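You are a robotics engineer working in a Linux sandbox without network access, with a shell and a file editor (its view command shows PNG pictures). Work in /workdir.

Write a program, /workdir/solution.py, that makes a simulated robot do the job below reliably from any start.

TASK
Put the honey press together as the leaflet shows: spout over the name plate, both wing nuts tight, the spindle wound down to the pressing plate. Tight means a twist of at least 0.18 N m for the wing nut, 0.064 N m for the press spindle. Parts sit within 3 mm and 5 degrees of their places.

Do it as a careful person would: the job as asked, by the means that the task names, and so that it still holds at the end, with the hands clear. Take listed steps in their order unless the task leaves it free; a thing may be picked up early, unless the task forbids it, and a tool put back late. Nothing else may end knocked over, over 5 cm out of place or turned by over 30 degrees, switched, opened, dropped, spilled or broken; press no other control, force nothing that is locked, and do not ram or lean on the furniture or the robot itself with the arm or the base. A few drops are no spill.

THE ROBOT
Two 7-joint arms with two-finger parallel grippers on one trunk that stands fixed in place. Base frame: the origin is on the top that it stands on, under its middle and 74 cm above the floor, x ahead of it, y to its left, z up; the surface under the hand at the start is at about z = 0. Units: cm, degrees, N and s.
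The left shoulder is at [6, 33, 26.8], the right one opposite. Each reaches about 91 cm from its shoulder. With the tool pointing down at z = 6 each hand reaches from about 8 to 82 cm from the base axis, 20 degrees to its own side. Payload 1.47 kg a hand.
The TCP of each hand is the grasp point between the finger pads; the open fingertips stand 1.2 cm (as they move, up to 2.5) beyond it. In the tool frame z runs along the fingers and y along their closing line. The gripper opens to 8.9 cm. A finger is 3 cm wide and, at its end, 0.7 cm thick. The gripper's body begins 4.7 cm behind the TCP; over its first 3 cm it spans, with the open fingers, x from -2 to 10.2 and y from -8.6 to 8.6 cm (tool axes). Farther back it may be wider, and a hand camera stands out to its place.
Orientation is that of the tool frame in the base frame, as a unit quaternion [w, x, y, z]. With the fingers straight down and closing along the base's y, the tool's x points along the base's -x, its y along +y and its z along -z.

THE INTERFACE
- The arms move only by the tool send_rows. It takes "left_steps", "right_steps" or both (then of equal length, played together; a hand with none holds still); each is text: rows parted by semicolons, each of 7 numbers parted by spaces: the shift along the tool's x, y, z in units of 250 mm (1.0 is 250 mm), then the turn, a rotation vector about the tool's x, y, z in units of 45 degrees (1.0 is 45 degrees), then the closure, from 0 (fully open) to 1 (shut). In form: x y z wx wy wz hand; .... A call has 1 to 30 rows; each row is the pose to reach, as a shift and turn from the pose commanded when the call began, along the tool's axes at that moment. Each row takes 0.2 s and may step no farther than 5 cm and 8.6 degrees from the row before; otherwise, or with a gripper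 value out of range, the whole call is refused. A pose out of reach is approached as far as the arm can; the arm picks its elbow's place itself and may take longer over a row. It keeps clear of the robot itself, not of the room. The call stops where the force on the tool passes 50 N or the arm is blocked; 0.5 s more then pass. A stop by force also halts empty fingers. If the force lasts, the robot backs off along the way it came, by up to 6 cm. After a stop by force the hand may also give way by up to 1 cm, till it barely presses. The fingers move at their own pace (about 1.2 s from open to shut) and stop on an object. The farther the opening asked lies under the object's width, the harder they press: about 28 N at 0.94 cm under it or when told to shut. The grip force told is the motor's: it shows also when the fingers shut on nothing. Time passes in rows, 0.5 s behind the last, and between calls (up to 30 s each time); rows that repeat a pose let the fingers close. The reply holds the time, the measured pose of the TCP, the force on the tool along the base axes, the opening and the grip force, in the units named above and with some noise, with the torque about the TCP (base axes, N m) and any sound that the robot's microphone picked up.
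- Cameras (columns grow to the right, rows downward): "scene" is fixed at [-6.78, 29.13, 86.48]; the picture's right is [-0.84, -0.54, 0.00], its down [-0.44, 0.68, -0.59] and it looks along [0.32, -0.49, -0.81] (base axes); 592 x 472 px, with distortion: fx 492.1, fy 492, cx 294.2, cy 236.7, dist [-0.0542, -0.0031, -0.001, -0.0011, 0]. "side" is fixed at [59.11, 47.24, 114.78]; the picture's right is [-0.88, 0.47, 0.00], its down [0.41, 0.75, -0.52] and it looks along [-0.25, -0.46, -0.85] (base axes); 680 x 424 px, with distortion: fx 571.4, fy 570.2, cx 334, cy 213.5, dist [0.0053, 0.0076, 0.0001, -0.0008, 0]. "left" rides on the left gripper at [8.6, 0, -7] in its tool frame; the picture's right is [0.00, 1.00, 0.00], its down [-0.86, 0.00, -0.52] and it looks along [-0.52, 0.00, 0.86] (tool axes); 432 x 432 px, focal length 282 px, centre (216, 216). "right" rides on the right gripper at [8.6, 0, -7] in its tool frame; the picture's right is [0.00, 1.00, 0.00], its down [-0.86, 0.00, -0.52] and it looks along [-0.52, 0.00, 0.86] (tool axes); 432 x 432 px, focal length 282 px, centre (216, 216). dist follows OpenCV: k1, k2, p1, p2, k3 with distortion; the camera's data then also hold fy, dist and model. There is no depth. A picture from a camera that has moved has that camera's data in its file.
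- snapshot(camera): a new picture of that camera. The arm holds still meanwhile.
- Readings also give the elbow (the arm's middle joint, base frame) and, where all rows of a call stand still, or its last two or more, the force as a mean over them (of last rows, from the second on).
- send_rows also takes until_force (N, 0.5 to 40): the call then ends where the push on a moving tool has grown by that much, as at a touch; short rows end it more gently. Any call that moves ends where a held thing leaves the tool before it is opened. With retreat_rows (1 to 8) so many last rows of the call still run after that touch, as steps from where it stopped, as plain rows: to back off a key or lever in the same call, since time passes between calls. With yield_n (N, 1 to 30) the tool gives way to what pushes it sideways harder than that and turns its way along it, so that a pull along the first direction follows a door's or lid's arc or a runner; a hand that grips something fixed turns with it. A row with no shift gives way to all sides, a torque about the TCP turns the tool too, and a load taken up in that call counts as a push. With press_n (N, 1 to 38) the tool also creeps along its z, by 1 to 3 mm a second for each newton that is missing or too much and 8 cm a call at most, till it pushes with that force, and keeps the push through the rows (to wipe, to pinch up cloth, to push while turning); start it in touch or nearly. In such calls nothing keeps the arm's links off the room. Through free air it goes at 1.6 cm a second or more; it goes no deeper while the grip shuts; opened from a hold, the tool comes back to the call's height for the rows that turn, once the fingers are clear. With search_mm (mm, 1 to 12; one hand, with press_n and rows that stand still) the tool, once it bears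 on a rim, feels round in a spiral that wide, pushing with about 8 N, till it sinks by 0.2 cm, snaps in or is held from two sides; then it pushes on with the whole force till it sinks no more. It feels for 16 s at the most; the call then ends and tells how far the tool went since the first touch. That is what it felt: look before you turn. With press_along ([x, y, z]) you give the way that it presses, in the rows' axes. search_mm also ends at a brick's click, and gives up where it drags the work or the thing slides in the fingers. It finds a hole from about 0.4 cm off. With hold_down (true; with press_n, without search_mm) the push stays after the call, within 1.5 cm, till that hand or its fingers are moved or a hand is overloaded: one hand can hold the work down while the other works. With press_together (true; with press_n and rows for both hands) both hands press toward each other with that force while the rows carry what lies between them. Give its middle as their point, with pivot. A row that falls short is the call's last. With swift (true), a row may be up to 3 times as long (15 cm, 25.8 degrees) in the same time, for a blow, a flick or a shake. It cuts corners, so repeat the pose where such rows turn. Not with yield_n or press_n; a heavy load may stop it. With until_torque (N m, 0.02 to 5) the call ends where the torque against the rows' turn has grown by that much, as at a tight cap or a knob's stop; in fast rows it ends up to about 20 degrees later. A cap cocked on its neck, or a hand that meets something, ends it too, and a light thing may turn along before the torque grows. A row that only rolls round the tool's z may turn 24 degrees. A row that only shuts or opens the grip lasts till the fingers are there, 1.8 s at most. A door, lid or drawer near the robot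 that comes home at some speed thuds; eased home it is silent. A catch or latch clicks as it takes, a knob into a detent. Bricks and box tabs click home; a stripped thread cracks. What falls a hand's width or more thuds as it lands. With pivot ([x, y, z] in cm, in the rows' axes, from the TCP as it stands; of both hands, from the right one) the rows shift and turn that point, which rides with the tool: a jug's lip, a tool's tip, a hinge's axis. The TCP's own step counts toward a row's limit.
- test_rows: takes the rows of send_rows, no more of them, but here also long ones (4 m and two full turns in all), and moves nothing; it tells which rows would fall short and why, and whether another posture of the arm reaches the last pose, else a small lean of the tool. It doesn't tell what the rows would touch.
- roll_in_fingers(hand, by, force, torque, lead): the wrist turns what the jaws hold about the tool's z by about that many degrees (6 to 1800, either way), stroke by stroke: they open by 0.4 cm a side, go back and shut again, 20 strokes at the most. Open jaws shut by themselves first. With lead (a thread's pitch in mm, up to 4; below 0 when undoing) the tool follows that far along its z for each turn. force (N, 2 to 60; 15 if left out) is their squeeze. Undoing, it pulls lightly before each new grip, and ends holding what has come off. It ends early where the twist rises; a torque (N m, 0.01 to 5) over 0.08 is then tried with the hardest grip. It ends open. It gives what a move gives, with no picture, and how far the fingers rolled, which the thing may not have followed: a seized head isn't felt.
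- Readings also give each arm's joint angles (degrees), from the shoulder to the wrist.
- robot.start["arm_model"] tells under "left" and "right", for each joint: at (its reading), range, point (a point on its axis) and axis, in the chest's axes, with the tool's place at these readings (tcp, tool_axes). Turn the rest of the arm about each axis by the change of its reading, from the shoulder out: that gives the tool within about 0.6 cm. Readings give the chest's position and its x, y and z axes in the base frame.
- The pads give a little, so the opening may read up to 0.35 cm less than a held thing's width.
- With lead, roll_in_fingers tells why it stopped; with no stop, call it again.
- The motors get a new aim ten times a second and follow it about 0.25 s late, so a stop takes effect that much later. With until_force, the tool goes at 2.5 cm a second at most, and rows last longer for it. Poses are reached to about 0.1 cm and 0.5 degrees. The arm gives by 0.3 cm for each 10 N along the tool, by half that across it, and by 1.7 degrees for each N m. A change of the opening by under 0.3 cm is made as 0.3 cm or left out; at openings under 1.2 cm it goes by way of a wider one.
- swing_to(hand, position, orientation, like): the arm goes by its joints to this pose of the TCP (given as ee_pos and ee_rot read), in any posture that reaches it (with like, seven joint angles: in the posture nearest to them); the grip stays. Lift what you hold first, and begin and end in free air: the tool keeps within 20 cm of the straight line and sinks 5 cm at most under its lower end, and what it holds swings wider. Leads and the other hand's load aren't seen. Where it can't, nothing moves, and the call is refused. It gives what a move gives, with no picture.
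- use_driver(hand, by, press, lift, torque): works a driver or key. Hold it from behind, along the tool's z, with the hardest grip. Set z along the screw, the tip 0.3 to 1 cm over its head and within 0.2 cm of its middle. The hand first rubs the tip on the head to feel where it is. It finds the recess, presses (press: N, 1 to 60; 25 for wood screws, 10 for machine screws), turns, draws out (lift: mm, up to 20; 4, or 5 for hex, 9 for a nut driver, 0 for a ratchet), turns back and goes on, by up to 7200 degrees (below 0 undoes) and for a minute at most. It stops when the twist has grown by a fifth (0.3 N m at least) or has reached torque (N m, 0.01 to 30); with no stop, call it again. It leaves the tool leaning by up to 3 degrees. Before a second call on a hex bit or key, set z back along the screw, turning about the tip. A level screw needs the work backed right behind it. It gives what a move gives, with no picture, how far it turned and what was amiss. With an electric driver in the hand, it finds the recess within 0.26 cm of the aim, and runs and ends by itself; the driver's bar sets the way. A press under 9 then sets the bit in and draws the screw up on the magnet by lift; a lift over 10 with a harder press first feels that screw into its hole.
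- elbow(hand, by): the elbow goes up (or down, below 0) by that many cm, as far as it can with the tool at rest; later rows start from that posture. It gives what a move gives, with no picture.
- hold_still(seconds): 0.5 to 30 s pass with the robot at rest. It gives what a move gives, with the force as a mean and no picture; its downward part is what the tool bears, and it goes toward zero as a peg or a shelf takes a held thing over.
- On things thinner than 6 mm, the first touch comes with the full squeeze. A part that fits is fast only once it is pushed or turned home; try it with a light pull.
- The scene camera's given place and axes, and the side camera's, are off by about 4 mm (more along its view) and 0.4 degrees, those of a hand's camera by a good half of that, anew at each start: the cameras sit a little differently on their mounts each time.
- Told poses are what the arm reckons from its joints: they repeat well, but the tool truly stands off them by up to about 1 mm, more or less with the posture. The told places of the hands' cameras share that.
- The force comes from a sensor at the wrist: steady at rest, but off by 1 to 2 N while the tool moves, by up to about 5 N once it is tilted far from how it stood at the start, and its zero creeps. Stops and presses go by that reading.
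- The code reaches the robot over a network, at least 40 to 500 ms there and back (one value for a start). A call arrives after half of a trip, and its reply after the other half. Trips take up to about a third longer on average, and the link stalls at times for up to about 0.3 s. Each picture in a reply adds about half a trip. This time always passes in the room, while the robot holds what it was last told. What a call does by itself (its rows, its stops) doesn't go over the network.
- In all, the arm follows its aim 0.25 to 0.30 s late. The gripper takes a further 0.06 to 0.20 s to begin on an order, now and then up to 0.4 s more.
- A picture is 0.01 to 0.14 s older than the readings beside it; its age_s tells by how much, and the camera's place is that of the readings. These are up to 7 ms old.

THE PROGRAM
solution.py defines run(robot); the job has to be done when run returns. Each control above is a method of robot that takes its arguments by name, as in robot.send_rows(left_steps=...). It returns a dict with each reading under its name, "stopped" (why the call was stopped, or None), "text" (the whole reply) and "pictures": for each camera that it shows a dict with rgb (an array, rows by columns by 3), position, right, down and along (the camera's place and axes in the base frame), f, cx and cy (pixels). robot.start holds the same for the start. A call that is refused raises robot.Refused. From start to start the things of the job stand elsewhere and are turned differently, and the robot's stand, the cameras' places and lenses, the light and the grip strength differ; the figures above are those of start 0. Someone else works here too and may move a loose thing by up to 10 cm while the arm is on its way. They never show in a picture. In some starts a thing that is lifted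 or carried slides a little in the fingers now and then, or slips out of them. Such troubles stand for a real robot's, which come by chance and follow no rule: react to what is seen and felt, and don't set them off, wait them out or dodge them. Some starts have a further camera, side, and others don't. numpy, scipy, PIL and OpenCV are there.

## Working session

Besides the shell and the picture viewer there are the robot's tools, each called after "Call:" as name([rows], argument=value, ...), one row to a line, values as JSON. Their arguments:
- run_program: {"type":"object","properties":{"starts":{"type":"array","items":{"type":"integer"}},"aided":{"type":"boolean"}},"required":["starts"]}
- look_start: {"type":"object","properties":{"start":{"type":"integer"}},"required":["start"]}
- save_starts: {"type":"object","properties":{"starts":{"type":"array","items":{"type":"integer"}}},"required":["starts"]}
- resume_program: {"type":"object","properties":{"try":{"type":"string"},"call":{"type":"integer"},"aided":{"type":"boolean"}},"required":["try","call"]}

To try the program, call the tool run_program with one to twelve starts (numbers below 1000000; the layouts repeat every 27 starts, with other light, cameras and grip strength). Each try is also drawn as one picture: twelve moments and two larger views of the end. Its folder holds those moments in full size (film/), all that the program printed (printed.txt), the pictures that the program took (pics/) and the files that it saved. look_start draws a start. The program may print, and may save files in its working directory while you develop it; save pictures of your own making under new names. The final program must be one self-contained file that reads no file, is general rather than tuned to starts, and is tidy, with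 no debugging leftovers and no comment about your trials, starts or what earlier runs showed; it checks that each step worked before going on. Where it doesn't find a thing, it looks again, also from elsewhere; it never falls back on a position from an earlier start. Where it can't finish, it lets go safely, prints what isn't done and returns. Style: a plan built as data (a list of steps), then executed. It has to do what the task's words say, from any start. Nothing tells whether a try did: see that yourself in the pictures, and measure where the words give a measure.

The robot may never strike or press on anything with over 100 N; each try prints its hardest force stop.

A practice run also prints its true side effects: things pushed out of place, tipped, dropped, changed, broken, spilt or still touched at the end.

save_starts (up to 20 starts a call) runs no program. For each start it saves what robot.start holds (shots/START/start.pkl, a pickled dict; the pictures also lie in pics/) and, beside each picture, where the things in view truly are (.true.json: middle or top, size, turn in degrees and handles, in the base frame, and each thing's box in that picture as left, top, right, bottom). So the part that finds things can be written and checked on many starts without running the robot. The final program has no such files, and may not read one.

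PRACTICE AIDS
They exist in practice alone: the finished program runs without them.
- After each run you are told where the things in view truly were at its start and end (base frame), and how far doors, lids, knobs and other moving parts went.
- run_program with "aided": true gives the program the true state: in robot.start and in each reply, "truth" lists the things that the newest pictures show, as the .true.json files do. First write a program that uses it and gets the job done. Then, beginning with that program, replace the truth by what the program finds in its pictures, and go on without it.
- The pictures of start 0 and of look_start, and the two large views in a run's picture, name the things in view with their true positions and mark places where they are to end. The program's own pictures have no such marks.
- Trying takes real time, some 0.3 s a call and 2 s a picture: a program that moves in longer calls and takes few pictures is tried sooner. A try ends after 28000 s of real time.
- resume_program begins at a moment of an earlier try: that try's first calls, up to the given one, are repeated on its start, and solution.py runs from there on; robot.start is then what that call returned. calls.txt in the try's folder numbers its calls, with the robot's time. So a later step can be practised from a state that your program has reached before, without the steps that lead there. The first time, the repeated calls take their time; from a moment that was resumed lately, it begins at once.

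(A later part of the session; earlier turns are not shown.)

```bash
cd /workdir && cat src/80_job.py src/90_plan.py
```

```text
# ---------------------------------------------------------------------------- the work

@dataclass
class Thread:
    pitch: float
    end: float          # the height of the part when it is wound down
    twist: float        # N m to which it is tightened
    period: float       # the turn after which it offers the same grip
    grip: Grip


@dataclass
class Seat:
    """A part's place in the frame's axes; for a threaded part, the place where the thread takes."""
    at: np.ndarray
    yaws: tuple         # the turns that it may have there
    entry: float        # how far above its place it first meets the press
    below: str = None   # the part that it is lined up with, if that is not the frame
    thread: Thread = None

    def place(self, poses, yaw):
        """The place in the base frame, given the poses of the frame and of what is on it."""
        T = poses['frame'] @ self.at
        x, y, _ = apply(poses[self.below], np.array([0, 0, self.entry])) if self.below else T[:3, 3]
        return standing(x, y, T[2, 3], heading(T) + yaw)

    def holds(self, T):
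        """Whether a part at the pose T, in the frame's axes, sits in this place."""
        off = T[:3, 3] - self.at[:3, 3]
        turned = 0 if self.yaws == ANY else min(abs(wrap(heading(T) - yaw)) for yaw in self.yaws)
        low = self.thread.end - self.at[2, 3] if self.thread else 0
        return np.linalg.norm(off[:2]) < 0.27 and low - 0.4 < off[2] < 0.25 and lean(T) < 3.5 and turned < 3


ANY = tuple(range(0, 360, 30))
NUT = Thread(0.125, SHOULDER + BAR_TOP, 0.26, 180, Grip(pinch((0, 0, 1.9), 90, 0, 0.45, 0.33), 0.33, 5.4))
SCREW = Thread(0.6, 12.25, 0.14, 60, Grip(pinch((0, 0, 8.4), 30, 0, 1.0, 4.5), 4.5, 6.6))
SEATS = {
    'pan': Seat(shift(z=BASE_TOP), (180,), 0.5),
    'basket': Seat(shift(z=BASE_TOP + PAN_FLOOR), ANY, 0.7, 'pan'),
    'plate': Seat(shift(z=BASE_TOP + PAN_FLOOR + COMB_TOP), ANY, 2.8, 'basket'),
    'bar': Seat(shift(z=SHOULDER), (90, -90), 2.5),
    'nut 1': Seat(shift(0, -POST, STUD_TOP - 0.2), ANY, 0.2, None, NUT),
    'nut 2': Seat(shift(0, POST, STUD_TOP - 0.2), ANY, 0.2, None, NUT),
    'spindle': Seat(shift(z=SHOULDER + BUSH_TOP - 0.6), ANY, 0.6, 'bar', SCREW),
}
HOVER = 0.5         # the gap at which a part is lined up
FIRST_TURN = 45     # a threaded part is turned by so much before it is let go
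SNUG = 0.06         # N m from which on a thread is turned in small steps


@dataclass
class Errand:
    """An arm's routes to one grip on a part, and where the part is to go."""
    arm: Arm
    routes: list
    goal: np.ndarray
    spots: list         # the poses on the table to choose from, unless the part goes to its seat


class Job:
    """The steps of the work. Each raises a Setback unless it sees or feels that it has worked."""

    def __init__(self, robot):
        self.bench = Bench()
        self.mover = Mover(robot, self.bench)
        self.scout, self.poses = Scout(self.mover), self.bench.poses

    def prepare(self):
        for arm in self.mover.arms:
            arm.move(shift(z=max(0, 38 - arm.tool[2, 3])) @ arm.tool)
        self.scout.survey()
        self.scout.name_plate()

    # ---- choosing what to do with a part

    def ways_on(self, name, load, spots=None):
        """The routes that bring a held part to its seat, or down on one of the spots."""
        seat, at = SEATS[name], inverse(load)
        if spots:
            return [Route([T @ at], cost) for T, cost in spots]
        place = seat.place(self.poses, 0)
        stages = [(seat.entry + HOVER, 0), (0, 0)] + [(0, -FIRST_TURN), (11, -FIRST_TURN)] * bool(seat.thread)
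        return [Route([place @ standing(0, 0, z, yaw + more) @ at for z, more in stages], 0, yaw) for yaw in seat.yaws]

    def picks(self, arm, name, grips, spots):
        """The arm's routes to those of the grips that leave the hand room to go on; best first."""
        T, found = self.scout.pose_of(name), []
        rise = lifted(T, bulk(kind_of(name)), self.bench.travel_height()) @ inverse(T)
        for opening in sorted({grip.opening for grip in grips}):
            group = sorted((grip for grip in grips if grip.opening == opening), key=lambda grip: grip.cost)
            openings = opening, min(grip.width for grip in group)
            tools = sampled([[shift(z=4) @ grip.entry(T), grip.entry(T), T @ grip.at] for grip in group], 1)
            gaps = self.mover.room(arm, [opening]).hand_gap(tools.reshape(-1, 4, 4)).reshape(len(group), -1).min(1)
            room, routes, taken = self.mover.room(arm, openings, [name]), [], set()
            for k in np.argsort([grip.cost for grip in group] + crowding(gaps)):
                grip = group[k]
                if gaps[k] >= 0 and grip.at[:3, :3].tobytes() not in taken:
                    corners = np.array([route.corners for route in self.ways_on(name, inverse(grip.at), spots)])
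                    gap = room.hand_gap(corners.reshape(-1, 4, 4)).reshape(len(corners), -1).min(1).max()
                    if gap >= 0:
                        taken.add(grip.at[:3, :3].tobytes())
                        routes.append(Route([rise @ grip.entry(T), grip.entry(T), T @ grip.at, rise @ T @ grip.at],
                                            grip.cost + crowding(gap), grip))
            found += self.mover.plan(arm, routes, openings, [name])
        return sorted(found, key=lambda route: route.cost)

    def errand(self, name, grips, spots=None):
        """The best errand with one of these grips, if there is any."""
        for arm in self.mover.arms:
            picks, totals, goals = self.picks(arm, name, grips, spots), {}, {}
            for pick in picks:
                grip, load = pick.choice, inverse(pick.choice.at)
                if grip not in totals and len(totals) < 8 and pick.cost + 1.5 < min(totals.values(), default=np.inf):
                    puts = self.mover.plan(arm, self.ways_on(name, load, spots), (grip.opening, grip.width), [name],
                                           (name, load, pick.posture))
                    totals[grip] = pick.cost + puts[0].cost if puts else np.inf
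                    if puts:
                        goals[grip] = puts[0].corners[-1] @ load
            if goals:
                grip = min(goals, key=totals.get)
                return Errand(arm, [pick for pick in picks if pick.choice is grip], goals[grip], spots)
        return None

    def free_spots(self, name, attitudes):
        """Poses on the table that are well clear of all else, each with the cost of its attitude."""
        frame = self.poses['frame'][:3, 3]
        places = np.array([(x, y, 1.0) for x in range(18, 50, 3) for y in frame[1] + np.arange(-30, 31, 3)])
        room = np.min([solid.distance(places) for solid in self.bench.solids([name])[1:] + self.scout.robot], 0)
        costs = np.linalg.norm(places - frame, axis=1) / 20 - np.minimum(room, 11) \
            + np.maximum(self.bench.corner[1] + 22 - places[:, 1], 0) / 6
        best, spots = [], []
        for k in np.argsort(costs):
            if len(best) < 5 and costs[k] < costs.min() + 3 and all(math.dist(places[k], places[j]) > 5 for j in best):
                best.append(k)
        for rank, attitude in enumerate(pose(axes=T[:3, :3]) for T in attitudes):
            corners = np.concatenate([solid.corners for solid in shape_of(name, attitude)])
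            attitude = shift(*-corners.mean(0)[:2], -corners[:, 2].min()) @ attitude
            spots += [(standing(x, y, 0, yaw) @ attitude, 0.4 * rank) for x, y, _ in places[best] for yaw in range(0, 360, 45)]
        return [(T, cost + self.awkwardness(name, T)) for T, cost in spots]

    def awkwardness(self, name, T):
        """The cost of taking a part again that is left lying at T, with the press built up."""
        grips = fitting_grips(kind_of(name), T) if lean(T) > 45 else []
        if not grips:
            return 0
        room = self.mover.room(self.mover.arms[0], [grips[0].opening], [name])
        room.solids.append(box((-6, 6), (-10, 10), (0, 18), at=self.poses['frame']))
        tools = sampled([[shift(z=16) @ T @ grip.at, T @ grip.at] for grip in grips], 4)
        gaps = room.hand_gap(tools.reshape(-1, 4, 4)).reshape(len(grips), -1).min(1)
        return min([8] + [grip.cost + crowding(gap) for grip, gap in zip(grips, gaps) if gap >= 0])

    @contextlib.contextmanager
    def built_up(self, name, T):
        """Supposes for a while that a part is at T and that the large parts before it are on the press."""
        now = dict(self.poses)
        for part in itertools.takewhile(lambda part: part != name and not SEATS[part].thread, SEATS):
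            self.poses[part] = SEATS[part].place(self.poses, SEATS[part].yaws[0])
        self.poses[name] = T
        try:
            yield
        finally:
            self.poses.update(now)

    def errand_aside(self, name):
        """An errand that brings a part out into the open, nearer to upright if that can be done.

        A part that stays lying is left where it can be taken straight to its seat.
        """
        kind = kind_of(name)
        for grips, attitudes in shifts(kind, self.poses[name]):
            spots = self.free_spots(name, attitudes)
            for _ in range(8):
                errand = self.errand(name, grips, spots)
                if not errand:
                    break
                T = errand.goal
                with self.built_up(name, T):
                    if lean(T) < 45 or not fitting_grips(kind, T) or self.errand(name, fitting_grips(kind, T)):
                        errand.spots = [(T, -10)] + spots
                        return errand
                spots = [(other, cost + 4 * (apart(T, other)[0] < 8) * (1 + (apart(T, other)[1] < 50))) for other, cost in spots]
        return None

    def next_errand(self, name):
        return self.errand(name, fitting_grips(kind_of(name), self.poses[name])) or self.errand_aside(name)

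    # ---- taking and putting down

    def above(self, name, grip):
        """The tool pose with the fingertips just over a part, on the way to a grip."""
        T = self.poses[name]
        top = max(solid.corners[:, 2].max() for solid in shape_of(name, T))
        tips = apply(grip.entry(T), finger_spheres(grip.opening)[:, :3])[:, 2].min()
        return shift(z=top + 1.5 - tips) @ grip.entry(T)

    def lower(self, arm, goal):
        if arm.feel(goal) > 0.3:
            raise Setback(f'something is in the way of the {arm.side} hand')

    def clasp(self, arm, name, grip):
        arm.open(0)
        arm.rest()
        if abs(arm.opening - grip.width) > min(0.6, 0.1 + grip.width / 5):
            raise Setback(f'the fingers did not close on the {kind_of(name)}')

    def take(self, name, errand):
        arm, grip = errand.arm, errand.routes[0].choice
        arm.open(grip.opening)
        self.mover.start(arm, errand.routes)
        for _ in range(2):
            self.scout.refit(name, [arm.picture()], (0.3, 0.3, 0.06, 0.3, 0.3, 3))
            self.lower(arm, self.above(name, grip))
        arm.move(self.above(name, grip), exact=True)
        self.lower(arm, grip.entry(self.poses[name]))
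        if grip.beside:
            self.lower(arm, self.poses[name] @ grip.at)
        self.clasp(arm, name, grip)
        arm.held, arm.load, arm.grip = name, inverse(grip.at), grip
        self.mover.rise(arm)
        self.scout.in_hand(arm, arm.picture())

    def let_go(self, arm):
        self.poses[arm.held], arm.held = arm.tool @ arm.load, None
        arm.open(arm.grip.opening)
        self.mover.rise(arm)

    def put_down(self, arm, spots):
        self.scout.offered.pop(arm.held, None)
        goal = self.mover.go(arm, self.ways_on(arm.held, arm.load, spots), (arm.opening, arm.grip.opening)).corners[-1]
        if arm.feel(shift(z=1) @ goal) < 0.3:
            arm.feel(shift(z=-0.5) @ goal, 0.1, 3)
        self.let_go(arm)

    def clear_way(self, name):
        """Moves a small part aside now if the built-up press would leave no room to take it."""
        self.scout.inspect(name)
        with self.built_up(name, self.poses[name]):
            later = self.next_errand(name)
        errand = None if later else self.errand_aside(name)
        if errand:
            self.take(name, errand)
            self.put_down(errand.arm, errand.spots)
            self.scout.inspect(name)

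    # ---- putting parts on the press

    def line_up(self, arm, yaw):
        """Brings the held part just over its place, going by pictures that show them both."""
        seat = SEATS[arm.held]
        for _ in range(5):
            view = arm.picture()
            self.scout.in_hand(arm, view)
            place = seat.place(self.scout.see_press([view], 0.12, seat.below), yaw)
            hover = shift(z=seat.entry + HOVER) @ place
            distance, angle = apart(hover, arm.tool @ arm.load)
            if distance > 2:
                self.lower(arm, shift(z=1) @ hover @ inverse(arm.load))
            arm.move(hover @ inverse(arm.load), step=0.5, exact=True)
            if distance < 0.25 and angle < 1.5:
                break
        return place

    def press(self, arm, force, unloaded):
        """The options for a call that presses straight down; unloaded is the reading in free air."""
        return {'press_n': float(np.clip(force + unloaded[2], 1, 15)), 'press_along': (-arm.tool[2, :3]).tolist()}

    def insert(self, arm, place, search):
        """Lowers the lined-up part; tells whether it went home, or for a thread, whether it holds."""
        seat, hover, unloaded = SEATS[arm.held], arm.tool, arm.reading('force')

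        def height():
            return (arm.tool @ arm.load)[2, 3] - place[2, 3]

        def sink():
            arm.feel(shift(z=-0.4 - height()) @ arm.tool, 0.07 if seat.thread else 0.14, 4)

        sink()
        if search and height() > seat.entry - 0.3:
            arm.send([np.zeros(6)] * 2, search_mm=4, **self.press(arm, 6, unloaded))
            sink()
        if seat.thread:
            arm.orbit((arm.tool @ arm.load)[:3, 3], FIRST_TURN, 0, 5, **self.press(arm, 5, unloaded))
            arm.rest()
            home = height() < 0.3 and arm.feel(shift(z=0.8) @ arm.tool, 0.07, 4) > 0.35
        else:
            home = height() < 0.25
        if not home:
            arm.feel(shift(z=hover[2, 3] - arm.tool[2, 3]) @ arm.tool, 0.2, 8)
            arm.move(hover)
        return home

    def put_on(self, arm):
        name = arm.held
        yaw = self.mover.go(arm, self.ways_on(name, arm.load), (arm.opening, arm.grip.opening)).choice
        self.scout.offered[name] = SEATS[name].place(self.poses, yaw)
        if not any(self.insert(arm, self.line_up(arm, yaw), search) for search in (False, True, True)):
            raise Setback(f'the {kind_of(name)} does not go into its place')
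        self.let_go(arm)
        self.scout.offered[name] = self.poses[name]

    def sits(self, name):
        """Looks at a part from two sides, and tells whether it sits in its place."""
        seat = SEATS[name]
        self.scout.mounted.discard(name)
        views = self.scout.inspect(name)
        if apart(self.poses['frame'] @ seat.at, self.poses[name])[0] > 4:
            self.scout.offered.pop(name, None)
            return False
        self.scout.offered[name] = self.poses[name]
        frame = self.scout.see_press(views, 0.3)['frame']
        self.scout.move_press(frame)
        T = inverse(frame) @ self.poses[name]
        if seat.holds(T):
            self.poses[name] = self.poses['frame'] @ levelled(T, T[2, 3] if seat.thread else seat.at[2, 3])
            self.scout.mounted.add(name)
            del self.scout.offered[name]
        return seat.holds(T)

    def mount(self, name):
        """Brings a part to its place, or starts it on its thread; by way of the table if need be."""
        for tries in itertools.count():
            if self.sits(name):
                return
            errand = tries < 4 and self.next_errand(name)
            if not errand:
                raise Setback(f'there is no way to get the {kind_of(name)} to its place')
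            self.take(name, errand)
            if errand.spots:
                self.put_down(errand.arm, errand.spots)
            else:
                self.put_on(errand.arm)

    # ---- threads

    def reach_round(self, name):
        """Brings a hand over a threaded part and finds its axis from both ends of a stroke.

        Gives the arm and the part's heading at which a stroke ends.
        """
        thread, T = SEATS[name].thread, self.poses[name]
        grip, (x, y, z) = thread.grip, T[:3, 3]
        routes = [Route([standing(x, y, height, yaw - turned) @ grip.at
                         for height, turned in ((z, 0), (z, 95), (thread.end, 190))], 0, yaw - 185) for yaw in ANY]
        arm = self.mover.arms[0]
        arm.open(grip.opening)
        route = self.mover.go(arm, routes, (grip.opening, grip.width), [name])
        self.lower(arm, shift(z=2.5) @ route.corners[2])
        views = [arm.picture()]
        arm.roll(180)
        views.append(arm.picture())
        T = self.scout.refit(name, views, (0.2, 0.2, 0.1, 0.3, 0.3, 10))
        ahead = 185 - (route.choice + 185 - heading(T)) % thread.period
        self.poses[name] = standing(*T[:3, 3], route.choice + ahead)
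        arm.roll(5 - ahead)
        arm.move(shift(z=2) @ self.poses[name] @ grip.at, exact=True)
        self.lower(arm, self.poses[name] @ grip.at)
        return arm, route.choice

    def screw_down(self, name):
        """Turns a started part stroke by stroke, and in small steps where its twist has begun to rise."""
        thread, (arm, last) = SEATS[name].thread, self.reach_round(name)
        grip, small_steps = thread.grip, 2

        def ahead():
            return wrap(heading(self.poses[name]) - last - 90) + 90

        def screw(angle, **options):
            before, T = heading(arm.tool), self.poses[name]
            reply = arm.orbit(T[:3, 3], angle, thread.pitch, **options)
            turned = wrap(before - heading(arm.tool) - 90) + 90
            self.poses[name] = self.scout.offered[name] = shift(z=-thread.pitch * turned / 360) @ T @ turn('z', -turned)
            return reply

        while self.poses[name][2, 3] > thread.end - 0.35:
            arm.move(self.poses[name] @ grip.at, exact=True)
            arm.rest()
            free = arm.reading('ft_torque')[2]
            self.clasp(arm, name, grip)
            for _ in range(70):
                if ahead() <= 3:
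                    break
                if small_steps:
                    screw(3)
                    arm.rest()
                    twist = arm.reading('ft_torque')[2] - free
                    if twist >= thread.twist:
                        arm.open(grip.opening)
                        return self.mover.rise(arm)
                    small_steps -= twist < SNUG
                elif screw(ahead(), until_torque=SNUG)['stopped']:
                    small_steps = 8
            arm.open(grip.opening)
            arm.roll(-180)
            self.poses[name] = self.poses[name] @ turn('z', 180)
        raise Setback(f'the {kind_of(name)} does not get tight')

    def wind(self, name):
        """Winds a started part down until it is tight, and looks whether it is all the way down."""
        if name not in self.scout.mounted:
            self.mount(name)
        self.scout.mounted.discard(name)
        self.scout.offered[name] = self.poses[name]
        self.screw_down(name)
        if not self.sits(name) or self.poses[name][2, 3] > SEATS[name].thread.end + 0.25:
            raise Setback(f'the {kind_of(name)} is not wound down')

    def review(self):
        """Looks whether all parts are still in their places."""
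        _, views = self.scout.close_views('plate', 32)
        frame = self.scout.see_press(views, 0.3)['frame']
        for name, seat in SEATS.items():
            fit = fit_pose(views, SHAPES[kind_of(name)], self.poses[name], (0.1, 0.1, 0.1, 0.3, 0.3, 2), (8, 4, 2),
                           self.scout.hiders(views, [name]))
            if fit.count > FEW and (fit.support < FIRM or not seat.holds(inverse(frame) @ fit.pose)):
                raise Setback(f'the {kind_of(name)} has left its place')

    # ---- setbacks

    def clear_hands(self):
        """Puts down what is held, opens the fingers and lifts the hands."""
        for arm in self.mover.arms:
            arm.rest(1.5)
            if arm.opening < 0.15:
                arm.held = None
            if arm.held:
                T = self.poses[arm.held]
                back = [(T, -3 if arm.held == 'spindle' and lean(T) < 25 else 5)] if T[2, 3] < 1.5 else []
                self.put_down(arm, back + self.free_spots(arm.held, [T]))
            if arm.reading('grasp_force') > 5:
                arm.open(np.clip(arm.opening + 1, 2.6, WIDEST))
            self.mover.rise(arm)

    def recover(self):
        self.clear_hands()
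        if 'frame' in self.poses:
            self.scout.survey()


# ---------------------------------------------------------------------------- the plan

@dataclass
class Step:
    title: str
    action: object
    parts: tuple = ()


PLAN = [
    Step('find the press and its parts', Job.prepare),
    Step('see that the first wing nut stays within reach', Job.clear_way, ('nut 1',)),
    Step('see that the second wing nut stays within reach', Job.clear_way, ('nut 2',)),
    Step('see that the spindle stays within reach', Job.clear_way, ('spindle',)),
    Step('set the drip pan in the frame, spout over the name plate', Job.mount, ('pan',)),
    Step('stand the basket in the pan', Job.mount, ('basket',)),
    Step('lay the pressing plate in the basket', Job.mount, ('plate',)),
    Step('put the cross bar on the posts', Job.mount, ('bar',)),
    Step('start the first wing nut', Job.mount, ('nut 1',)),
    Step('tighten the first wing nut', Job.wind, ('nut 1',)),
    Step('start the second wing nut', Job.mount, ('nut 2',)),
    Step('tighten the second wing nut', Job.wind, ('nut 2',)),
    Step('start the spindle in the bar', Job.mount, ('spindle',)),
    Step('wind the spindle down to the plate', Job.wind, ('spindle',)),
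    Step('look the press over', Job.review),
]
ATTEMPTS = 8


def carry_out(job, step):
    """Tries a step until it has worked; tells whether it has."""
    for attempt in range(ATTEMPTS):
        try:
            if attempt:
                job.recover()
            step.action(job, *step.parts)
            return True
        except Setback as setback:
            print(f'{step.title}: {setback}')
    return False


def run(robot):
    job = Job(robot)
    left = list(itertools.dropwhile(lambda step: carry_out(job, step), PLAN))
    with contextlib.suppress(Setback):
        job.clear_hands()
    print('Not done: ' + '; '.join(step.title for step in left) if left else 'The honey press is assembled.')
```

```bash
cd /workdir && cat dev/aid.py dev/trace.py tools/state.py tools/fake.py tools/dry.sh tools/show.py tools/build.sh tools/pk.py
```

```text
# ---- development helpers
import pickle, time, re
np.set_printoptions(precision=2, suppress=True, linewidth=170)
import builtins
def log(*a):
    with open('log.txt', 'a') as f: builtins.print(*a, file=f)
class Spy:
    """Logs calls and stores pictures with readings."""
    def __init__(s, robot):
        s._r = robot; s.start = robot.start; s.Refused = robot.Refused; s.n = 0; s.last = dict(robot.start); s.tag = ''; s.quiet = False; s.extra = {}
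    def __getattr__(s, fn):
        def f(**kw):
            r = getattr(s._r, fn)(**kw); s.n += 1
            s.last.update({k: v for k, v in r.items() if k != 'pictures'})
            if fn == 'snapshot':
                pickle.dump({'pic': r['pictures'][kw['camera']], 'tag': s.tag, 'cam': kw['camera'], 'extra': s.extra, 'reply': {k: v for k, v in s.last.items() if k not in ('pictures', 'arm_model')}}, open('s%04d_%s.pkl' % (s.n, s.tag), 'wb'))
                return r
            side = kw.get('hand') or ('left' if 'left_steps' in kw else 'right')
            odd = [l for l in r['text'].split('\n') if l and not re.match(r'(time|left_|right_|chest|stops so far|hardest press|(left|right) joints allow)', l)]
            opts = {k: v for k, v in kw.items() if 'steps' not in k and k not in ('position', 'orientation', 'like', 'hand')}
            if 'time' in r and (not s.quiet or odd or r['stopped']):
                log('  #%d t%.0f %s %s %s p%s F%s T%s w%.2f g%.0f' % (s.n, r['time'], fn, side[0], opts or '', r[side + '_ee_pos'], r[side + '_force'], r[side + '_ft_torque'], r[side + '_gripper_width'], r[side + '_grasp_force']),
                      ('dq %.1f' % np.abs(np.array(kw['like']) - r[side + '_joint angles']).max()) if 'like' in kw else '', ('STOP ' + str(r['stopped'])[:75]) if r['stopped'] else '', ' | '.join(l for l in odd if l != r['stopped']), ('q%s' % r[side + '_joint angles']) if odd or fn == 'swing_to' else '')
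            return r
        return f
NAMES = {'drip pan': 'pan', 'comb basket': 'basket', 'pressing plate': 'plate', 'cross bar': 'bar', 'wing nut': 'nut', 'press spindle': 'spindle', 'spindle rest': 'rest', 'honey press frame': 'frame', 'honey press leaflet': 'leaflet'}
def true_pose(t):
    k = NAMES[t['name']]; c = t['centre']; yaw = t['yaw']
    if k == 'frame': return standing(c[0], c[1], 0, yaw + 90)
    if k == 'leaflet': return standing(c[0], c[1], 0, yaw + 90)
    if k == 'pan': return standing(c[0], c[1], c[2] - 1.5, yaw - 90) @ shift(-1.5)
    return standing(*c, yaw) @ turn('x', t['tilt']) @ shift(z=-t['size'][2] / 2)
def true_world(things):
    W = {}
    for t in things:
        if t['name'] in NAMES: W.setdefault(NAMES[t['name']], []).append(true_pose(t))
    return W

# ---- development wrapper
import traceback
_run = run
def _truth(spy):
    return true_world(spy.last.get('truth') or []) if spy.last.get('truth') else {}
def _fmt(T):
    return '%s h%.1f l%.1f' % (T[:3, 3], heading(T), lean(T))
def _err(spy, name, T):
    L = _truth(spy).get(kind_of(name))
    if not L: return ''
    P = min(L, key=lambda P: apart(P, T)[0])
    return 'err%s dh%.1f' % (T[:3, 3] - P[:3, 3], wrap(heading(T) - heading(P), 180))
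def _trace(cls, name, after=None):
    f = getattr(cls, name)
    def g(self, *a, **k):
        SPY.depth += 1; t0 = time.process_time()
        if after is None: log('%s> %s %s' % ('>' * SPY.depth, name, [x for x in a if isinstance(x, (str, int, float))])); SPY.tag = name
        try:
            r = f(self, *a, **k)
            if after: after(self, r, *a)
            return r
        except Setback as e:
            log('%s! %s: %s' % ('!' * SPY.depth, name, e)); raise
        finally:
            SPY.depth -= 1
    setattr(cls, name, g)
_fit_pose = fit_pose
def fit_pose(*a, **k):
    SPY.fit = _fit_pose(*a, **k); SPY.fits = SPY.fits[-300:] + [SPY.fit]; return SPY.fit
def _sup(): return 'sup %.2f n%d d%s' % (SPY.fit.support, SPY.fit.count, SPY.fit.values)
for n in ('prepare', 'clear_way', 'mount', 'take', 'put_down', 'put_on', 'line_up', 'insert', 'sits', 'reach_round', 'wind', 'recover', 'clear_hands', 'let_go', 'review'):
    _trace(Job, n)
for n in ('survey', 'calibrate', 'name_plate', 'inspect'):
    _trace(Scout, n)
_Fit = Fit
def _best(T):
    f = min((f for f in SPY.fits), key=lambda f: sum(apart(f.pose, T)))
    return 'sup %.2f n%d' % (f.support, f.count)
def _see(s, r, views, lw, singly=None):
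    f = SPY.fits[-2 if singly else -1]
    log('    press', _fmt(r['frame']), 'sup %.2f n%d d%s' % (f.support, f.count, f.values), _err(SPY, 'frame', r['frame']))
    if singly: log('    below', singly, _fmt(r[singly]), _sup(), _err(SPY, singly, r[singly]))
_trace(Scout, 'refit', lambda s, r, name, *a: log('    refit', name, _fmt(r), _sup(), _err(SPY, name, r)))
_trace(Scout, 'see_press', _see)
_trace(Scout, 'in_hand', lambda s, r, arm, *a: log('    in hand', arm.held, _fmt(arm.tool @ arm.load), 'sups', np.array([f.support for f in SPY.fits[-11:]]), 'n%d' % SPY.fit.count, 'd', difference(arm.grip.at @ arm.load, np.eye(4)), _err(SPY, arm.held, arm.tool @ arm.load)))
_trace(Scout, 'inspect', lambda s, r, name: log('    inspected', name, _fmt(s.poses[name]), _best(s.poses[name]), _err(SPY, name, s.poses[name])))
_trace(Scout, 'calibrate', lambda s, r, arm: log('    mount', arm.mount))
_trace(Scout, 'survey', lambda s, r: [log('    found', n, _fmt(T), _best(T)) for n, T in s.poses.items()] + [log('    corner', s.bench.corner, 'clutter', [(c.at[:2, 3], round(c.radius, 1)) for c in s.bench.clutter])])
_trace(Job, 'errand', lambda s, r, name, grips, *a: log('    errand', name, len(grips), 'aside' if a else 'seat', *((r.arm.side, 'tilt %.0f w%.1f' % (180 - lean(r.routes[0].corners[-1]), r.routes[0].choice.width), 'q', r.routes[0].posture.round()) if r else ('none',))))
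_trace(Job, 'sits', lambda s, r, name: log('    sits', name, r))
_picture = Arm.picture
def picture(self):
    SPY.extra = {'poses': dict(SPY.job.poses), 'mount': self.mount, 'held': self.held, 'load': self.load, 'corner': SPY.job.bench.corner, 'mounted': set(SPY.job.scout.mounted)}
    return _picture(self)
Arm.picture = picture
_init = Job.__init__
def init(self, robot):
    _init(self, robot); SPY.job = self
Job.__init__ = init
def run(robot):
    global SPY
    SPY = Spy(robot); SPY.depth = 0; SPY.fits = []
    try: _run(SPY)
    except Exception:
        log(traceback.format_exc()); print(traceback.format_exc()[-600:])
    print('calls', SPY.n, 'cpu %.0f' % time.process_time())
# rebuilds a Job from a snapshot of a run, on the kinematic fake robot
import sys; _argv=sys.argv; sys.argv=sys.argv[:1]
exec(open('/workdir/tools/fake.py').read().replace("if __name__=='__main__':","if False:"))
sys.argv=_argv
def state(run,n):
    f=[f for f in sorted(glob.glob(f'/workdir/runs/{run}/s*.pkl')) if int(os.path.basename(f)[1:5])<=n][-1]
    d=pickle.load(open(f,'rb')); e=d['extra']; st=int(run.split('start')[1])%27
    r=Fake(st); r.r.update({k:v for k,v in d['reply'].items() if k.startswith(('left_','right_'))}); r.start.update(r.r); job=r.job=Job(r); r.true,_=layout(st); r.step=''; r.out=[]; r.width=d['reply'][d['cam']+'_gripper_width']
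    job.poses.update(e['poses']); job.bench.corner=e['corner']; job.scout.mounted=set(e['mounted']); job.bench.clutter=e.get('clutter',r.true.clutter); job.scout.calibrated=set(job.mover.arms)
    arm=job.mover.arms[d['cam']=='left']; arm.held,arm.load=e['held'],e['load']
    if arm.held: arm.grip=e.get('grip') or Grip(inverse(arm.load),arm.opening,arm.opening+1.5)
    return job,arm
# kinematic dry run of the whole job on a layout (no vision, no contact)
exec(open('/workdir/tools/lay.py').read())
import time
class Fake:
    class Refused(Exception): pass
    def __init__(s,st):
        s.start=pickle.load(open(f'/workdir/shots/{st}/start.pkl','rb')); s.r={k:v for k,v in s.start.items() if k.startswith(('left_','right_'))}; s.n=0; s.job=None; s.worst=9; s.swings=0
    def arm(s,side): return s.job.mover.arms[side=='left']
    def setq(s,side,q):
        T=s.arm(side).chain.frames(q)[0,7]; x,y,z,w=Rotation.from_matrix(T[:3,:3]).as_quat()
        s.r.update({side+'_joint angles':list(q),side+'_ee_pos':list(T[:3,3]),side+'_ee_rot':[w,x,y,z]})
    def reply(s): s.n+=1; return dict(s.r,stopped=None)
    def watch(s,side,q):
        a=s.arm(side); B=a.chain.body(q,s.r[side+'_gripper_width']); B=B[len(a.chain.spheres[0]):]
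        g=room_gap(B[None,:,:3],B[:,3],s.true.solids()[1:3]+shape_of('leaflet',s.true.poses['leaflet'])+s.true.clutter)[0]
        if g<s.worst and s.n>6: s.worst=g; s.where=s.step+side[0]+str(s.n)
    def send_rows(s,**kw):
        side='left' if 'left_steps' in kw else 'right'; a=s.arm(side); q=a.joints[None]; T0=a.tool; prev=T0
        for row in kw[side+'_steps'].split(';'):
            v=np.array(row.split(),float); T=T0@nudge(np.r_[v[:3]*25,v[3:6]*45]); d,an=apart(prev,T); prev=T
            assert d<=5 and (an<=8.6 or (an<=24 and not v[:5].any())),(d,an)
            q,miss=a.chain.track(q,T[None],3); q=np.clip(q,*a.chain.limits); s.watch(side,q[0])
        s.setq(side,q[0]); w=WIDEST*(1-v[6]); s.r[side+'_gripper_width']=w if w>0.01 else s.width
        return s.reply()
    def swing_to(s,hand,like,**kw):
        for q in np.linspace(s.arm(hand).joints,like,12): s.watch(hand,q)
        s.setq(hand,np.array(like)); s.swings+=1; return s.reply()
    def hold_still(s,**kw): return s.reply()
class V:
    def __init__(s,arm): s.arm=arm
Arm.picture=lambda s: V(s)
Scout.refit=lambda s,name,*a,**k: s.poses[name]
Scout.in_hand=lambda s,*a,**k: None
Scout.see_press=lambda s,*a,**k: dict(s.poses)
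Scout.inspect=lambda s,name: s.close_views(name,NEAR[kind_of(name)])[1]
Job.review=lambda s: s.scout.close_views('plate',32)
def insert(s,arm,place,search):
    arm.move(place@inverse(arm.load))
    if SEATS[arm.held].thread: arm.orbit((arm.tool@arm.load)[:3,3],FIRST_TURN,0,5)
    return True
Job.insert=insert
def screw_down(s,name):
    arm,last=s.reach_round(name); T=s.poses[name]; arm.orbit(T[:3,3],wrap(heading(T)-last-90)+90,0); arm.roll(-180); T[2,3]=SEATS[name].thread.end; s.mover.rise(arm)
Job.screw_down=screw_down
_clasp=Job.clasp
def clasp(s,arm,name,grip):
    arm.robot.width=grip.width; arm.robot.out.append('%s%s%d'%(name[0]+name[-1],arm.side[0].upper(),180-lean(arm.tool))+('(w%.1f)'%grip.width if (name in SMALL and grip.width<3.9 or name=='basket' and grip.width<1) else '')); _clasp(s,arm,name,grip)
Job.clasp=clasp
def put_down(s,arm,places):
    route=s.mover.go(arm,s.ways_on(arm.held,arm.load,places),(arm.opening,arm.grip.opening)); arm.move(route.corners[-1]); n=arm.held; s.let_go(arm); T=s.poses[n]; arm.robot.out.append('ASIDE%.0f'%lean(T))
    if lean(T)<30: s.poses[n]=standing(*T[:2,3],0,heading(T))
Job.put_down=put_down
def dry(st,verbose=False):
    r=Fake(st); job=r.job=Job(r); r.true,_=layout(st); r.out=[]; t0=time.time(); r.step='prepare'
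    for a in job.mover.arms: r.setq(a.side,a.joints); a.rest()
    try:
        for a in job.mover.arms: a.move(shift(z=max(0,38-a.tool[2,3]))@a.tool)
        arm=job.mover.arms[0]; n=0
        for x,y,az in STATIONS:
            with contextlib.suppress(NoRoom):
                job.mover.look(arm,(x,max(y,job.bench.corner[1]+15),0),{52:0,46:1},{24:0,12:.7},around(az)); n+=1
                job.bench.corner=r.true.corner.copy()
        job.poses['frame']=F=r.true.poses['frame']
        for az in (-90,0,90,180):
            with contextlib.suppress(NoRoom): job.mover.look(arm,apply(F,np.array([0,0,4])),{30:0,35:1},{0:0,10:1},around(az)); n+=10
        r.out+=['views%d'%n]*(n<46); job.poses.update({k:v.copy() for k,v in r.true.poses.items()}); job.bench.clutter=r.true.clutter; job.scout.calibrated=set(job.mover.arms)
        for step in PLAN[1:]:
            r.step=step.title; t1=time.time(); r.out+=['|']*(step.parts==('pan',))
            getattr(job,step.action.__name__)(*step.parts)
            if verbose: print(step.title,'%.1fs'%(time.time()-t1),r.n,arm.joints)
    except Setback as e: r.out.append('FAIL %s: %s'%(r.step,e))
    print(st,'%.0fs calls %d swings %d gap %.1f(%s)'%(time.time()-t0,r.n,r.swings,r.worst,r.where[-12:]),' '.join(r.out),flush=True)
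    return job
if __name__=='__main__':
    for st in map(int,sys.argv[1:]): dry(st,'QUIET' not in os.environ)
def why(job,name,grips):
    T=job.poses[name]; high=lifted(T,bulk(kind_of(name)),job.bench.travel_height()); print(name,T[:3,3],'lean %.0f roll %.0f axis %.0f'%(lean(T),np.degrees(np.arcsin(T[2,0])),heading(T@turn('y',-90))))
    for g in grips:
        op=(g.opening,g.width); tools=sampled([[high@g.at,T@g.at]],1)[0]; out=[]
        for arm in job.mover.arms:
            room=job.mover.room(arm,op,[name]); gap=room.hand_gap(tools)
            if arm.side=='right':
                S={'table':room.solids[:1],'wall':room.solids[1:3],'clutter':job.bench.clutter,**{n:shape_of(n,P) for n,P in job.poses.items() if n!=name}}
                d={(n,w):room_gap(carried(tools,sp),sp[:,3],s).min() for n,s in S.items() for w,sp in (('body',room.body),('fing',room.fingers))}
                out.append('tilt %.0f w%.1f gap %.2f '%(180-lean(T@g.at),g.width,gap.min())+' '.join('%s/%s %.2f'%(*k,v) for k,v in d.items() if v<(.7 if k[1]=='body' else .08)))
            if gap.min()>=0:
                q,miss=arm.chain.track(arm.chain.random_postures(200),np.tile(T@g.at,(200,1,1)),30,1e-2); q=wrap(q); c=arm.chain.clearance(q,room); k=np.argmax(c-100*miss)
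                out.append('%s ik %.1f n%d plan %d'%(arm.side[0],c[k]-100*miss[k],np.sum((c>0)&(miss<.1)),len(job.mover.plan(arm,[Route([high@g.at,T@g.at])],op,[name]))))
        print('  ',' | '.join(out))
#!/bin/bash
cd /workdir; export OMP_NUM_THREADS=1
L=("$@"); [ ${#L[@]} -eq 0 ] && L=($(seq 0 26))
A=(); B=(); for i in "${!L[@]}"; do if ((i%2)); then B+=(${L[$i]}); else A+=(${L[$i]}); fi; done
(QUIET=1 timeout 1500 python3 tools/fake.py "${A[@]}" > tmp/d1.txt 2>&1 & QUIET=1 timeout 1500 python3 tools/fake.py "${B[@]}" > tmp/d2.txt 2>&1; wait); sort -n tmp/d1.txt tmp/d2.txt | cut -c1-230
exec(open('/workdir/tools/dv.py').read())
def show(run,ns,out='tmp/m.png',size=432,cols=3,over=True):
    ims=[]
    for n in ns:
        v=views(run,'s%04d*'%n)[0]; e=v.d['extra']; v.arm.mount=e['mount']; items=[]
        if over:
            if e['held']: items.append((SHAPES[kind_of(e['held'])],v.tool@e['load']))
            items+=[(SHAPES[kind_of(k)],T) for k,T in e['poses'].items() if k!=e['held'] and k!='leaflet']
        im=overlay(v,items,size,crop=False); cv2.putText(im,str(n),(5,20),0,.6,(255,255,255),2); ims.append(im)
    while len(ims)%cols: ims.append(0*ims[0])
    cv2.imwrite(out,np.vstack([np.hstack(ims[i:i+cols]) for i in range(0,len(ims),cols)]))
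if __name__=='__main__':
    show(sys.argv[1],[int(a) for a in sys.argv[2:] if a!='-'],over='-' not in sys.argv)
#!/bin/bash
cd /workdir; cat src/*.py "$@" > solution.py; python3 -c "import ast;ast.parse(open('solution.py').read())" && wc -l solution.py
import pickle,glob,cv2,numpy as np,sys
sys.path.insert(0,'/workdir/tools')
from mont import mont
def load(run,pat='s*'):
    return [dict(pickle.load(open(f,'rb')),file=f) for f in sorted(glob.glob(f'/workdir/runs/{run}/{pat}.pkl') or glob.glob(f'/workdir/runs/{run}*/{pat}.pkl'))]
def bgr(d): return np.ascontiguousarray(np.asarray(d['pic']['rgb'])[...,::-1])
```

```bash
cd /workdir && grep -v '^  #' runs/017_start11/log.txt | grep -v '^>\|^!!!' | grep -n 'nut' | cut -c1-200 | sed -n 1,70p
```

```text
10:    found nut 1 [ 34.06 -40.07   1.02] h-116.3 l91.5 sup 0.63 n200
11:    found nut 2 [21.84 -4.76  1.  ] h-66.8 l91.0 sup 0.59 n429
13:    inspected nut 1 [ 34.07 -40.07   1.  ] h-116.0 l91.4 sup 0.61 n140 err[-0.01 -0.08  0.1 ] dh-0.0
14:    errand nut 1 4 seat left tilt 30 w4.0 q [  80.   52.  -10.   48.  -16.   61. -125.]
15:    inspected nut 2 [21.83 -4.8   0.97] h-67.1 l90.7 sup 0.57 n158 err[ 0.02 -0.03  0.07] dh-0.1
16:    errand nut 2 4 seat right tilt 0 w4.0 q [  24.  -39.   33.  145.   21.   70. -160.]
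34:    found nut 1 [ 34.09 -40.02   0.96] h-114.1 l91.7 sup 0.64 n130
35:    found nut 2 [21.8  -4.81  0.91] h-67.5 l89.6 sup 0.63 n236
79:    found nut 1 [ 34.11 -40.04   0.96] h-114.6 l91.6 sup 0.62 n161
80:    found nut 2 [21.81 -4.77  0.87] h-67.3 l90.1 sup 0.60 n172
111:    found nut 1 [ 34.08 -40.05   1.16] h-115.8 l94.1 sup 0.65 n150
112:    found nut 2 [21.82 -4.8   0.95] h-66.8 l89.9 sup 0.62 n235
127:    inspected nut 1 [ 34.05 -40.06   0.98] h-116.1 l89.5 sup 0.61 n156 err[-0.03 -0.08  0.08] dh-0.1
128:    sits nut 1 False
129:    errand nut 1 4 seat left tilt 30 w4.0 q [  80.   52.  -10.   48.  -16.   61. -125.]
130:    refit nut 1 [ 33.68 -39.87   0.97] h-115.7 l89.6 sup 0.62 n43 d[-0.   -0.02  0.42  0.04  0.4   0.  ] err[-0.41  0.11  0.07] dh0.3
131:    refit nut 1 [ 33.6  -39.79   0.86] h-115.6 l89.7 sup 0.57 n103 d[-0.04 -0.11  0.11  0.12  0.1   0.1 ] err[-0.49  0.19 -0.04] dh0.4
132:    in hand nut 1 [ 33.77 -39.81  21.32] h-115.6 l89.6 sups [0.59 0.59 0.59 0.6  0.59 0.59 0.24 0.24 0.22 0.26 0.3 ] n103 d [ 0.04 -0.06  0.23 -0.09  0.08  0.05] err[-0.33  0.16 -0.08] dh-0.6
133:    in hand nut 1 [ 33.01 -18.35  20.48] h-30.0 l0.1 sups [0.61 0.62 0.62 0.62 0.41 0.62 0.61 0.61 0.61 0.43 0.59] n120 d [ 0.03 -0.06  0.21  0.02  0.19 -0.07] err[-0.1  -0.06  0.38] dh0.0
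135:    in hand nut 1 [ 32.88 -18.32  16.67] h-30.1 l0.3 sups [0.6  0.6  0.6  0.6  0.59 0.59 0.58 0.59 0.57 0.44 0.55] n120 d [ 0.04 -0.09  0.12  0.15 -0.3  -0.05] err[-0.03 -0.04  0.47] dh-0.1
137:    in hand nut 1 [ 32.94 -18.41  16.58] h-30.0 l1.0 sups [0.6  0.61 0.61 0.61 0.6  0.6  0.59 0.59 0.58 0.44 0.57] n122 d [ 0.04 -0.08  0.11  0.79  0.01  0.09] err[-0.06 -0.11  0.48] dh0.0
139:    in hand nut 1 [ 32.79 -18.15  16.9 ] h-30.2 l0.4 sups [0.56 0.56 0.56 0.56 0.47 0.54 0.51 0.51 0.5  0.45 0.48] n122 d [ 0.03 -0.04 -0.17  1.08 -0.1   0.11] err[-0.02 -0.06  0.4 ] dh-0.2
141:    in hand nut 1 [ 32.79 -18.35  16.56] h-30.2 l0.2 sups [0.57 0.58 0.58 0.58 0.58 0.56 0.56 0.56 0.55 0.47 0.54] n122 d [ 0.03 -0.04 -0.18  1.15 -0.06  0.2 ] err[-0.01 -0.05  0.36] dh-0.2
143:!! put_on: the nut does not go into its place
152:    found nut 1 [31.74 16.83  0.97] h68.4 l88.1 sup 0.63 n158
153:    found nut 2 [21.82 -4.83  0.92] h-67.6 l89.2 sup 0.60 n230
155:    inspected nut 1 [31.79 17.01  0.99] h64.4 l90.1 sup 0.59 n152 err[-0.02 -0.07  0.09] dh0.4
156:    sits nut 1 False
157:    errand nut 1 4 seat right tilt 30 w4.0 q [26. 25. 30. 89. 18. 75. 74.]
158:    refit nut 1 [31.8  16.98  0.99] h64.3 l90.1 sup 0.63 n48 d[-0.02 -0.    0.02  0.01 -0.11  0.  ] err[-0.01 -0.1   0.09] dh0.3
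159:    refit nut 1 [31.82 16.98  0.99] h65.1 l90.1 sup 0.64 n96 d[0.01 0.   0.01 0.   0.83 0.11] err[ 0.01 -0.1   0.09] dh1.1
160:    in hand nut 1 [31.84 17.01 21.21] h64.2 l90.2 sups [0.62 0.62 0.62 0.62 0.61 0.61 0.62 0.62 0.62 0.61 0.34] n106 d [-0.05  0.1  -0.03 -0.15  1.1  -0.65] err[ 0.03 -0.08  0.01] dh0.2
161:    in hand nut 1 [ 33.04 -18.28  20.93] h29.9 l1.0 sups [0.62 0.62 0.62 0.62 0.62 0.61 0.6  0.6  0.59 0.45 0.58] n114 d [-0.08  0.11 -0.1   0.83  1.52 -0.3 ] err[ 0.07 -0.13  0.03] dh-1.1
163:    in hand nut 1 [ 32.91 -18.37  16.56] h29.7 l1.1 sups [0.63 0.64 0.63 0.63 0.63 0.62 0.61 0.61 0.61 0.53 0.59] n114 d [-0.09  0.12 -0.14  1.47  1.79 -0.36] err[ 0.04 -0.12  0.16] dh-0.3
165:    inspected nut 1 [ 32.93 -18.34  15.82] h-14.3 l0.3 sup 0.60 n161 err[ 0.03 -0.04  0.02] dh0.7
167:    sits nut 1 True
168:    refit nut 1 [ 32.94 -18.37  15.84] h-14.4 l0.0 sup 0.60 n172 d[-0.01 -0.03  0.02  0.02  0.   -0.03] err[ 0.04 -0.07  0.04] dh0.6
169:    inspected nut 1 [ 32.92 -18.35  15.12] h-173.8 l0.1 sup 0.61 n154 err[ 0.02 -0.05  0.12] dh0.2
171:    sits nut 1 True
172:    inspected nut 2 [21.82 -4.8   0.99] h-66.7 l90.3 sup 0.58 n154 err[ 0.01 -0.03  0.09] dh0.3
173:    sits nut 2 False
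174:    errand nut 2 4 seat right tilt 0 w4.0 q [  25.  -39.   32.  145.   21.   70. -160.]
175:    refit nut 2 [21.81 -4.82  0.98] h-67.3 l90.3 sup 0.58 n55 d[ 0.02 -0.    0.02 -0.   -0.63 -0.01] err[-0.   -0.05  0.08] dh-0.3
176:    refit nut 2 [21.82 -4.83  0.98] h-67.5 l90.3 sup 0.64 n89 d[ 0.01 -0.   -0.01 -0.01 -0.2  -0.02] err[ 0.01 -0.06  0.08] dh-0.5
177:    in hand nut 2 [21.83 -4.77 21.27] h-66.8 l89.9 sups [0.67 0.67 0.66 0.67 0.66 0.66 0.67 0.66 0.66 0.29 0.42] n106 d [ 0.03  0.07  0.03  0.51 -0.82  0.28] err[-0.07 -0.02  0.07] dh-0.8
184:    found nut 1 [ 32.96 -18.36  15.1 ] h-173.8 l0.0 sup 0.61 n154
188:    found nut 2 [21.84  9.88  0.87] h-110.3 l90.4 sup 0.58 n154
190:    inspected nut 2 [21.84  9.81  0.91] h-111.8 l90.0 sup 0.62 n156 err[ 0.02 -0.08  0.01] dh0.2
191:    sits nut 2 False
192:    errand nut 2 0 seat none
193:    errand nut 2 0 aside none
194:    errand nut 2 1822 aside right tilt 0 w1.2 q [ -8. -19.  72. 119.  19.  68. -13.]
195:    errand nut 2 4 seat right tilt 0 w4.0 q [ -7.  -2.  77. 117.   2.  64. -20.]
196:    refit nut 2 [21.84  9.81  0.91] h-111.6 l90.0 sup 0.64 n44 d[-0.01  0.    0.    0.03  0.14 -0.01] err[ 0.02 -0.07  0.01] dh0.4
197:    refit nut 2 [21.86  9.82  0.93] h-111.6 l90.0 sup 0.61 n72 d[-0.02  0.01 -0.01 -0.1   0.01 -0.07] err[ 0.04 -0.07  0.03] dh0.4
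198:    in hand nut 2 [21.84  9.89 21.61] h-111.6 l90.0 sups [0.61 0.61 0.6  0.6  0.38 0.42 0.57 0.53 0.57 0.47 0.29] n53 d [ 0.07  0.09 -0.01 -0.08 -0.    0.8 ] err[0.02 0.01 0.01] dh0.4
199:    inspected nut 2 [20.68  9.43  0.92] h179.5 l90.6 sup 0.62 n146 err[-0.02 -0.07  0.02] dh-0.5
200:    sits nut 2 False
201:    errand nut 2 0 seat none
202:    errand nut 2 0 aside none
203:    errand nut 2 1761 aside right tilt 0 w1.2 q [   6.   -9.   63.  118.    9.   66. -114.]
204:    errand nut 2 4 seat right tilt 0 w4.0 q [  1.  -1.  70. 117.   1.  64. -20.]
205:    refit nut 2 [20.67  9.43  0.92] h-179.7 l90.8 sup 0.70 n56 d[ 0.01 -0.   -0.01 -0.    0.72  0.  ] err[-0.03 -0.07  0.02] dh0.3
206:    refit nut 2 [20.67  9.43  0.92] h179.6 l90.4 sup 0.64 n67 d[-0.    0.01  0.   -0.19 -0.64  0.  ] err[-0.03 -0.07  0.02] dh-0.4
207:    in hand nut 2 [20.63  9.39 21.65] h179.5 l90.2 sups [0.66 0.66 0.62 0.61 0.51 0.59 0.63 0.63 0.62 0.41 0.6 ] n36 d [-0.04  0.05  0.    0.22 -0.29 -0.21] err[-0.05 -0.01  0.05] dh0.5
208:    inspected nut 2 [20.72  9.5   0.95] h179.0 l90.8 sup 0.65 n134 err[0.04 0.   0.05] dh-0.0
209:    sits nut 2 False
210:    errand nut 2 0 seat none
211:    errand nut 2 0 aside none
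212:    errand nut 2 1777 aside right tilt 0 w1.2 q [  9.  -8.  61. 118.   8.  66.  67.]
```

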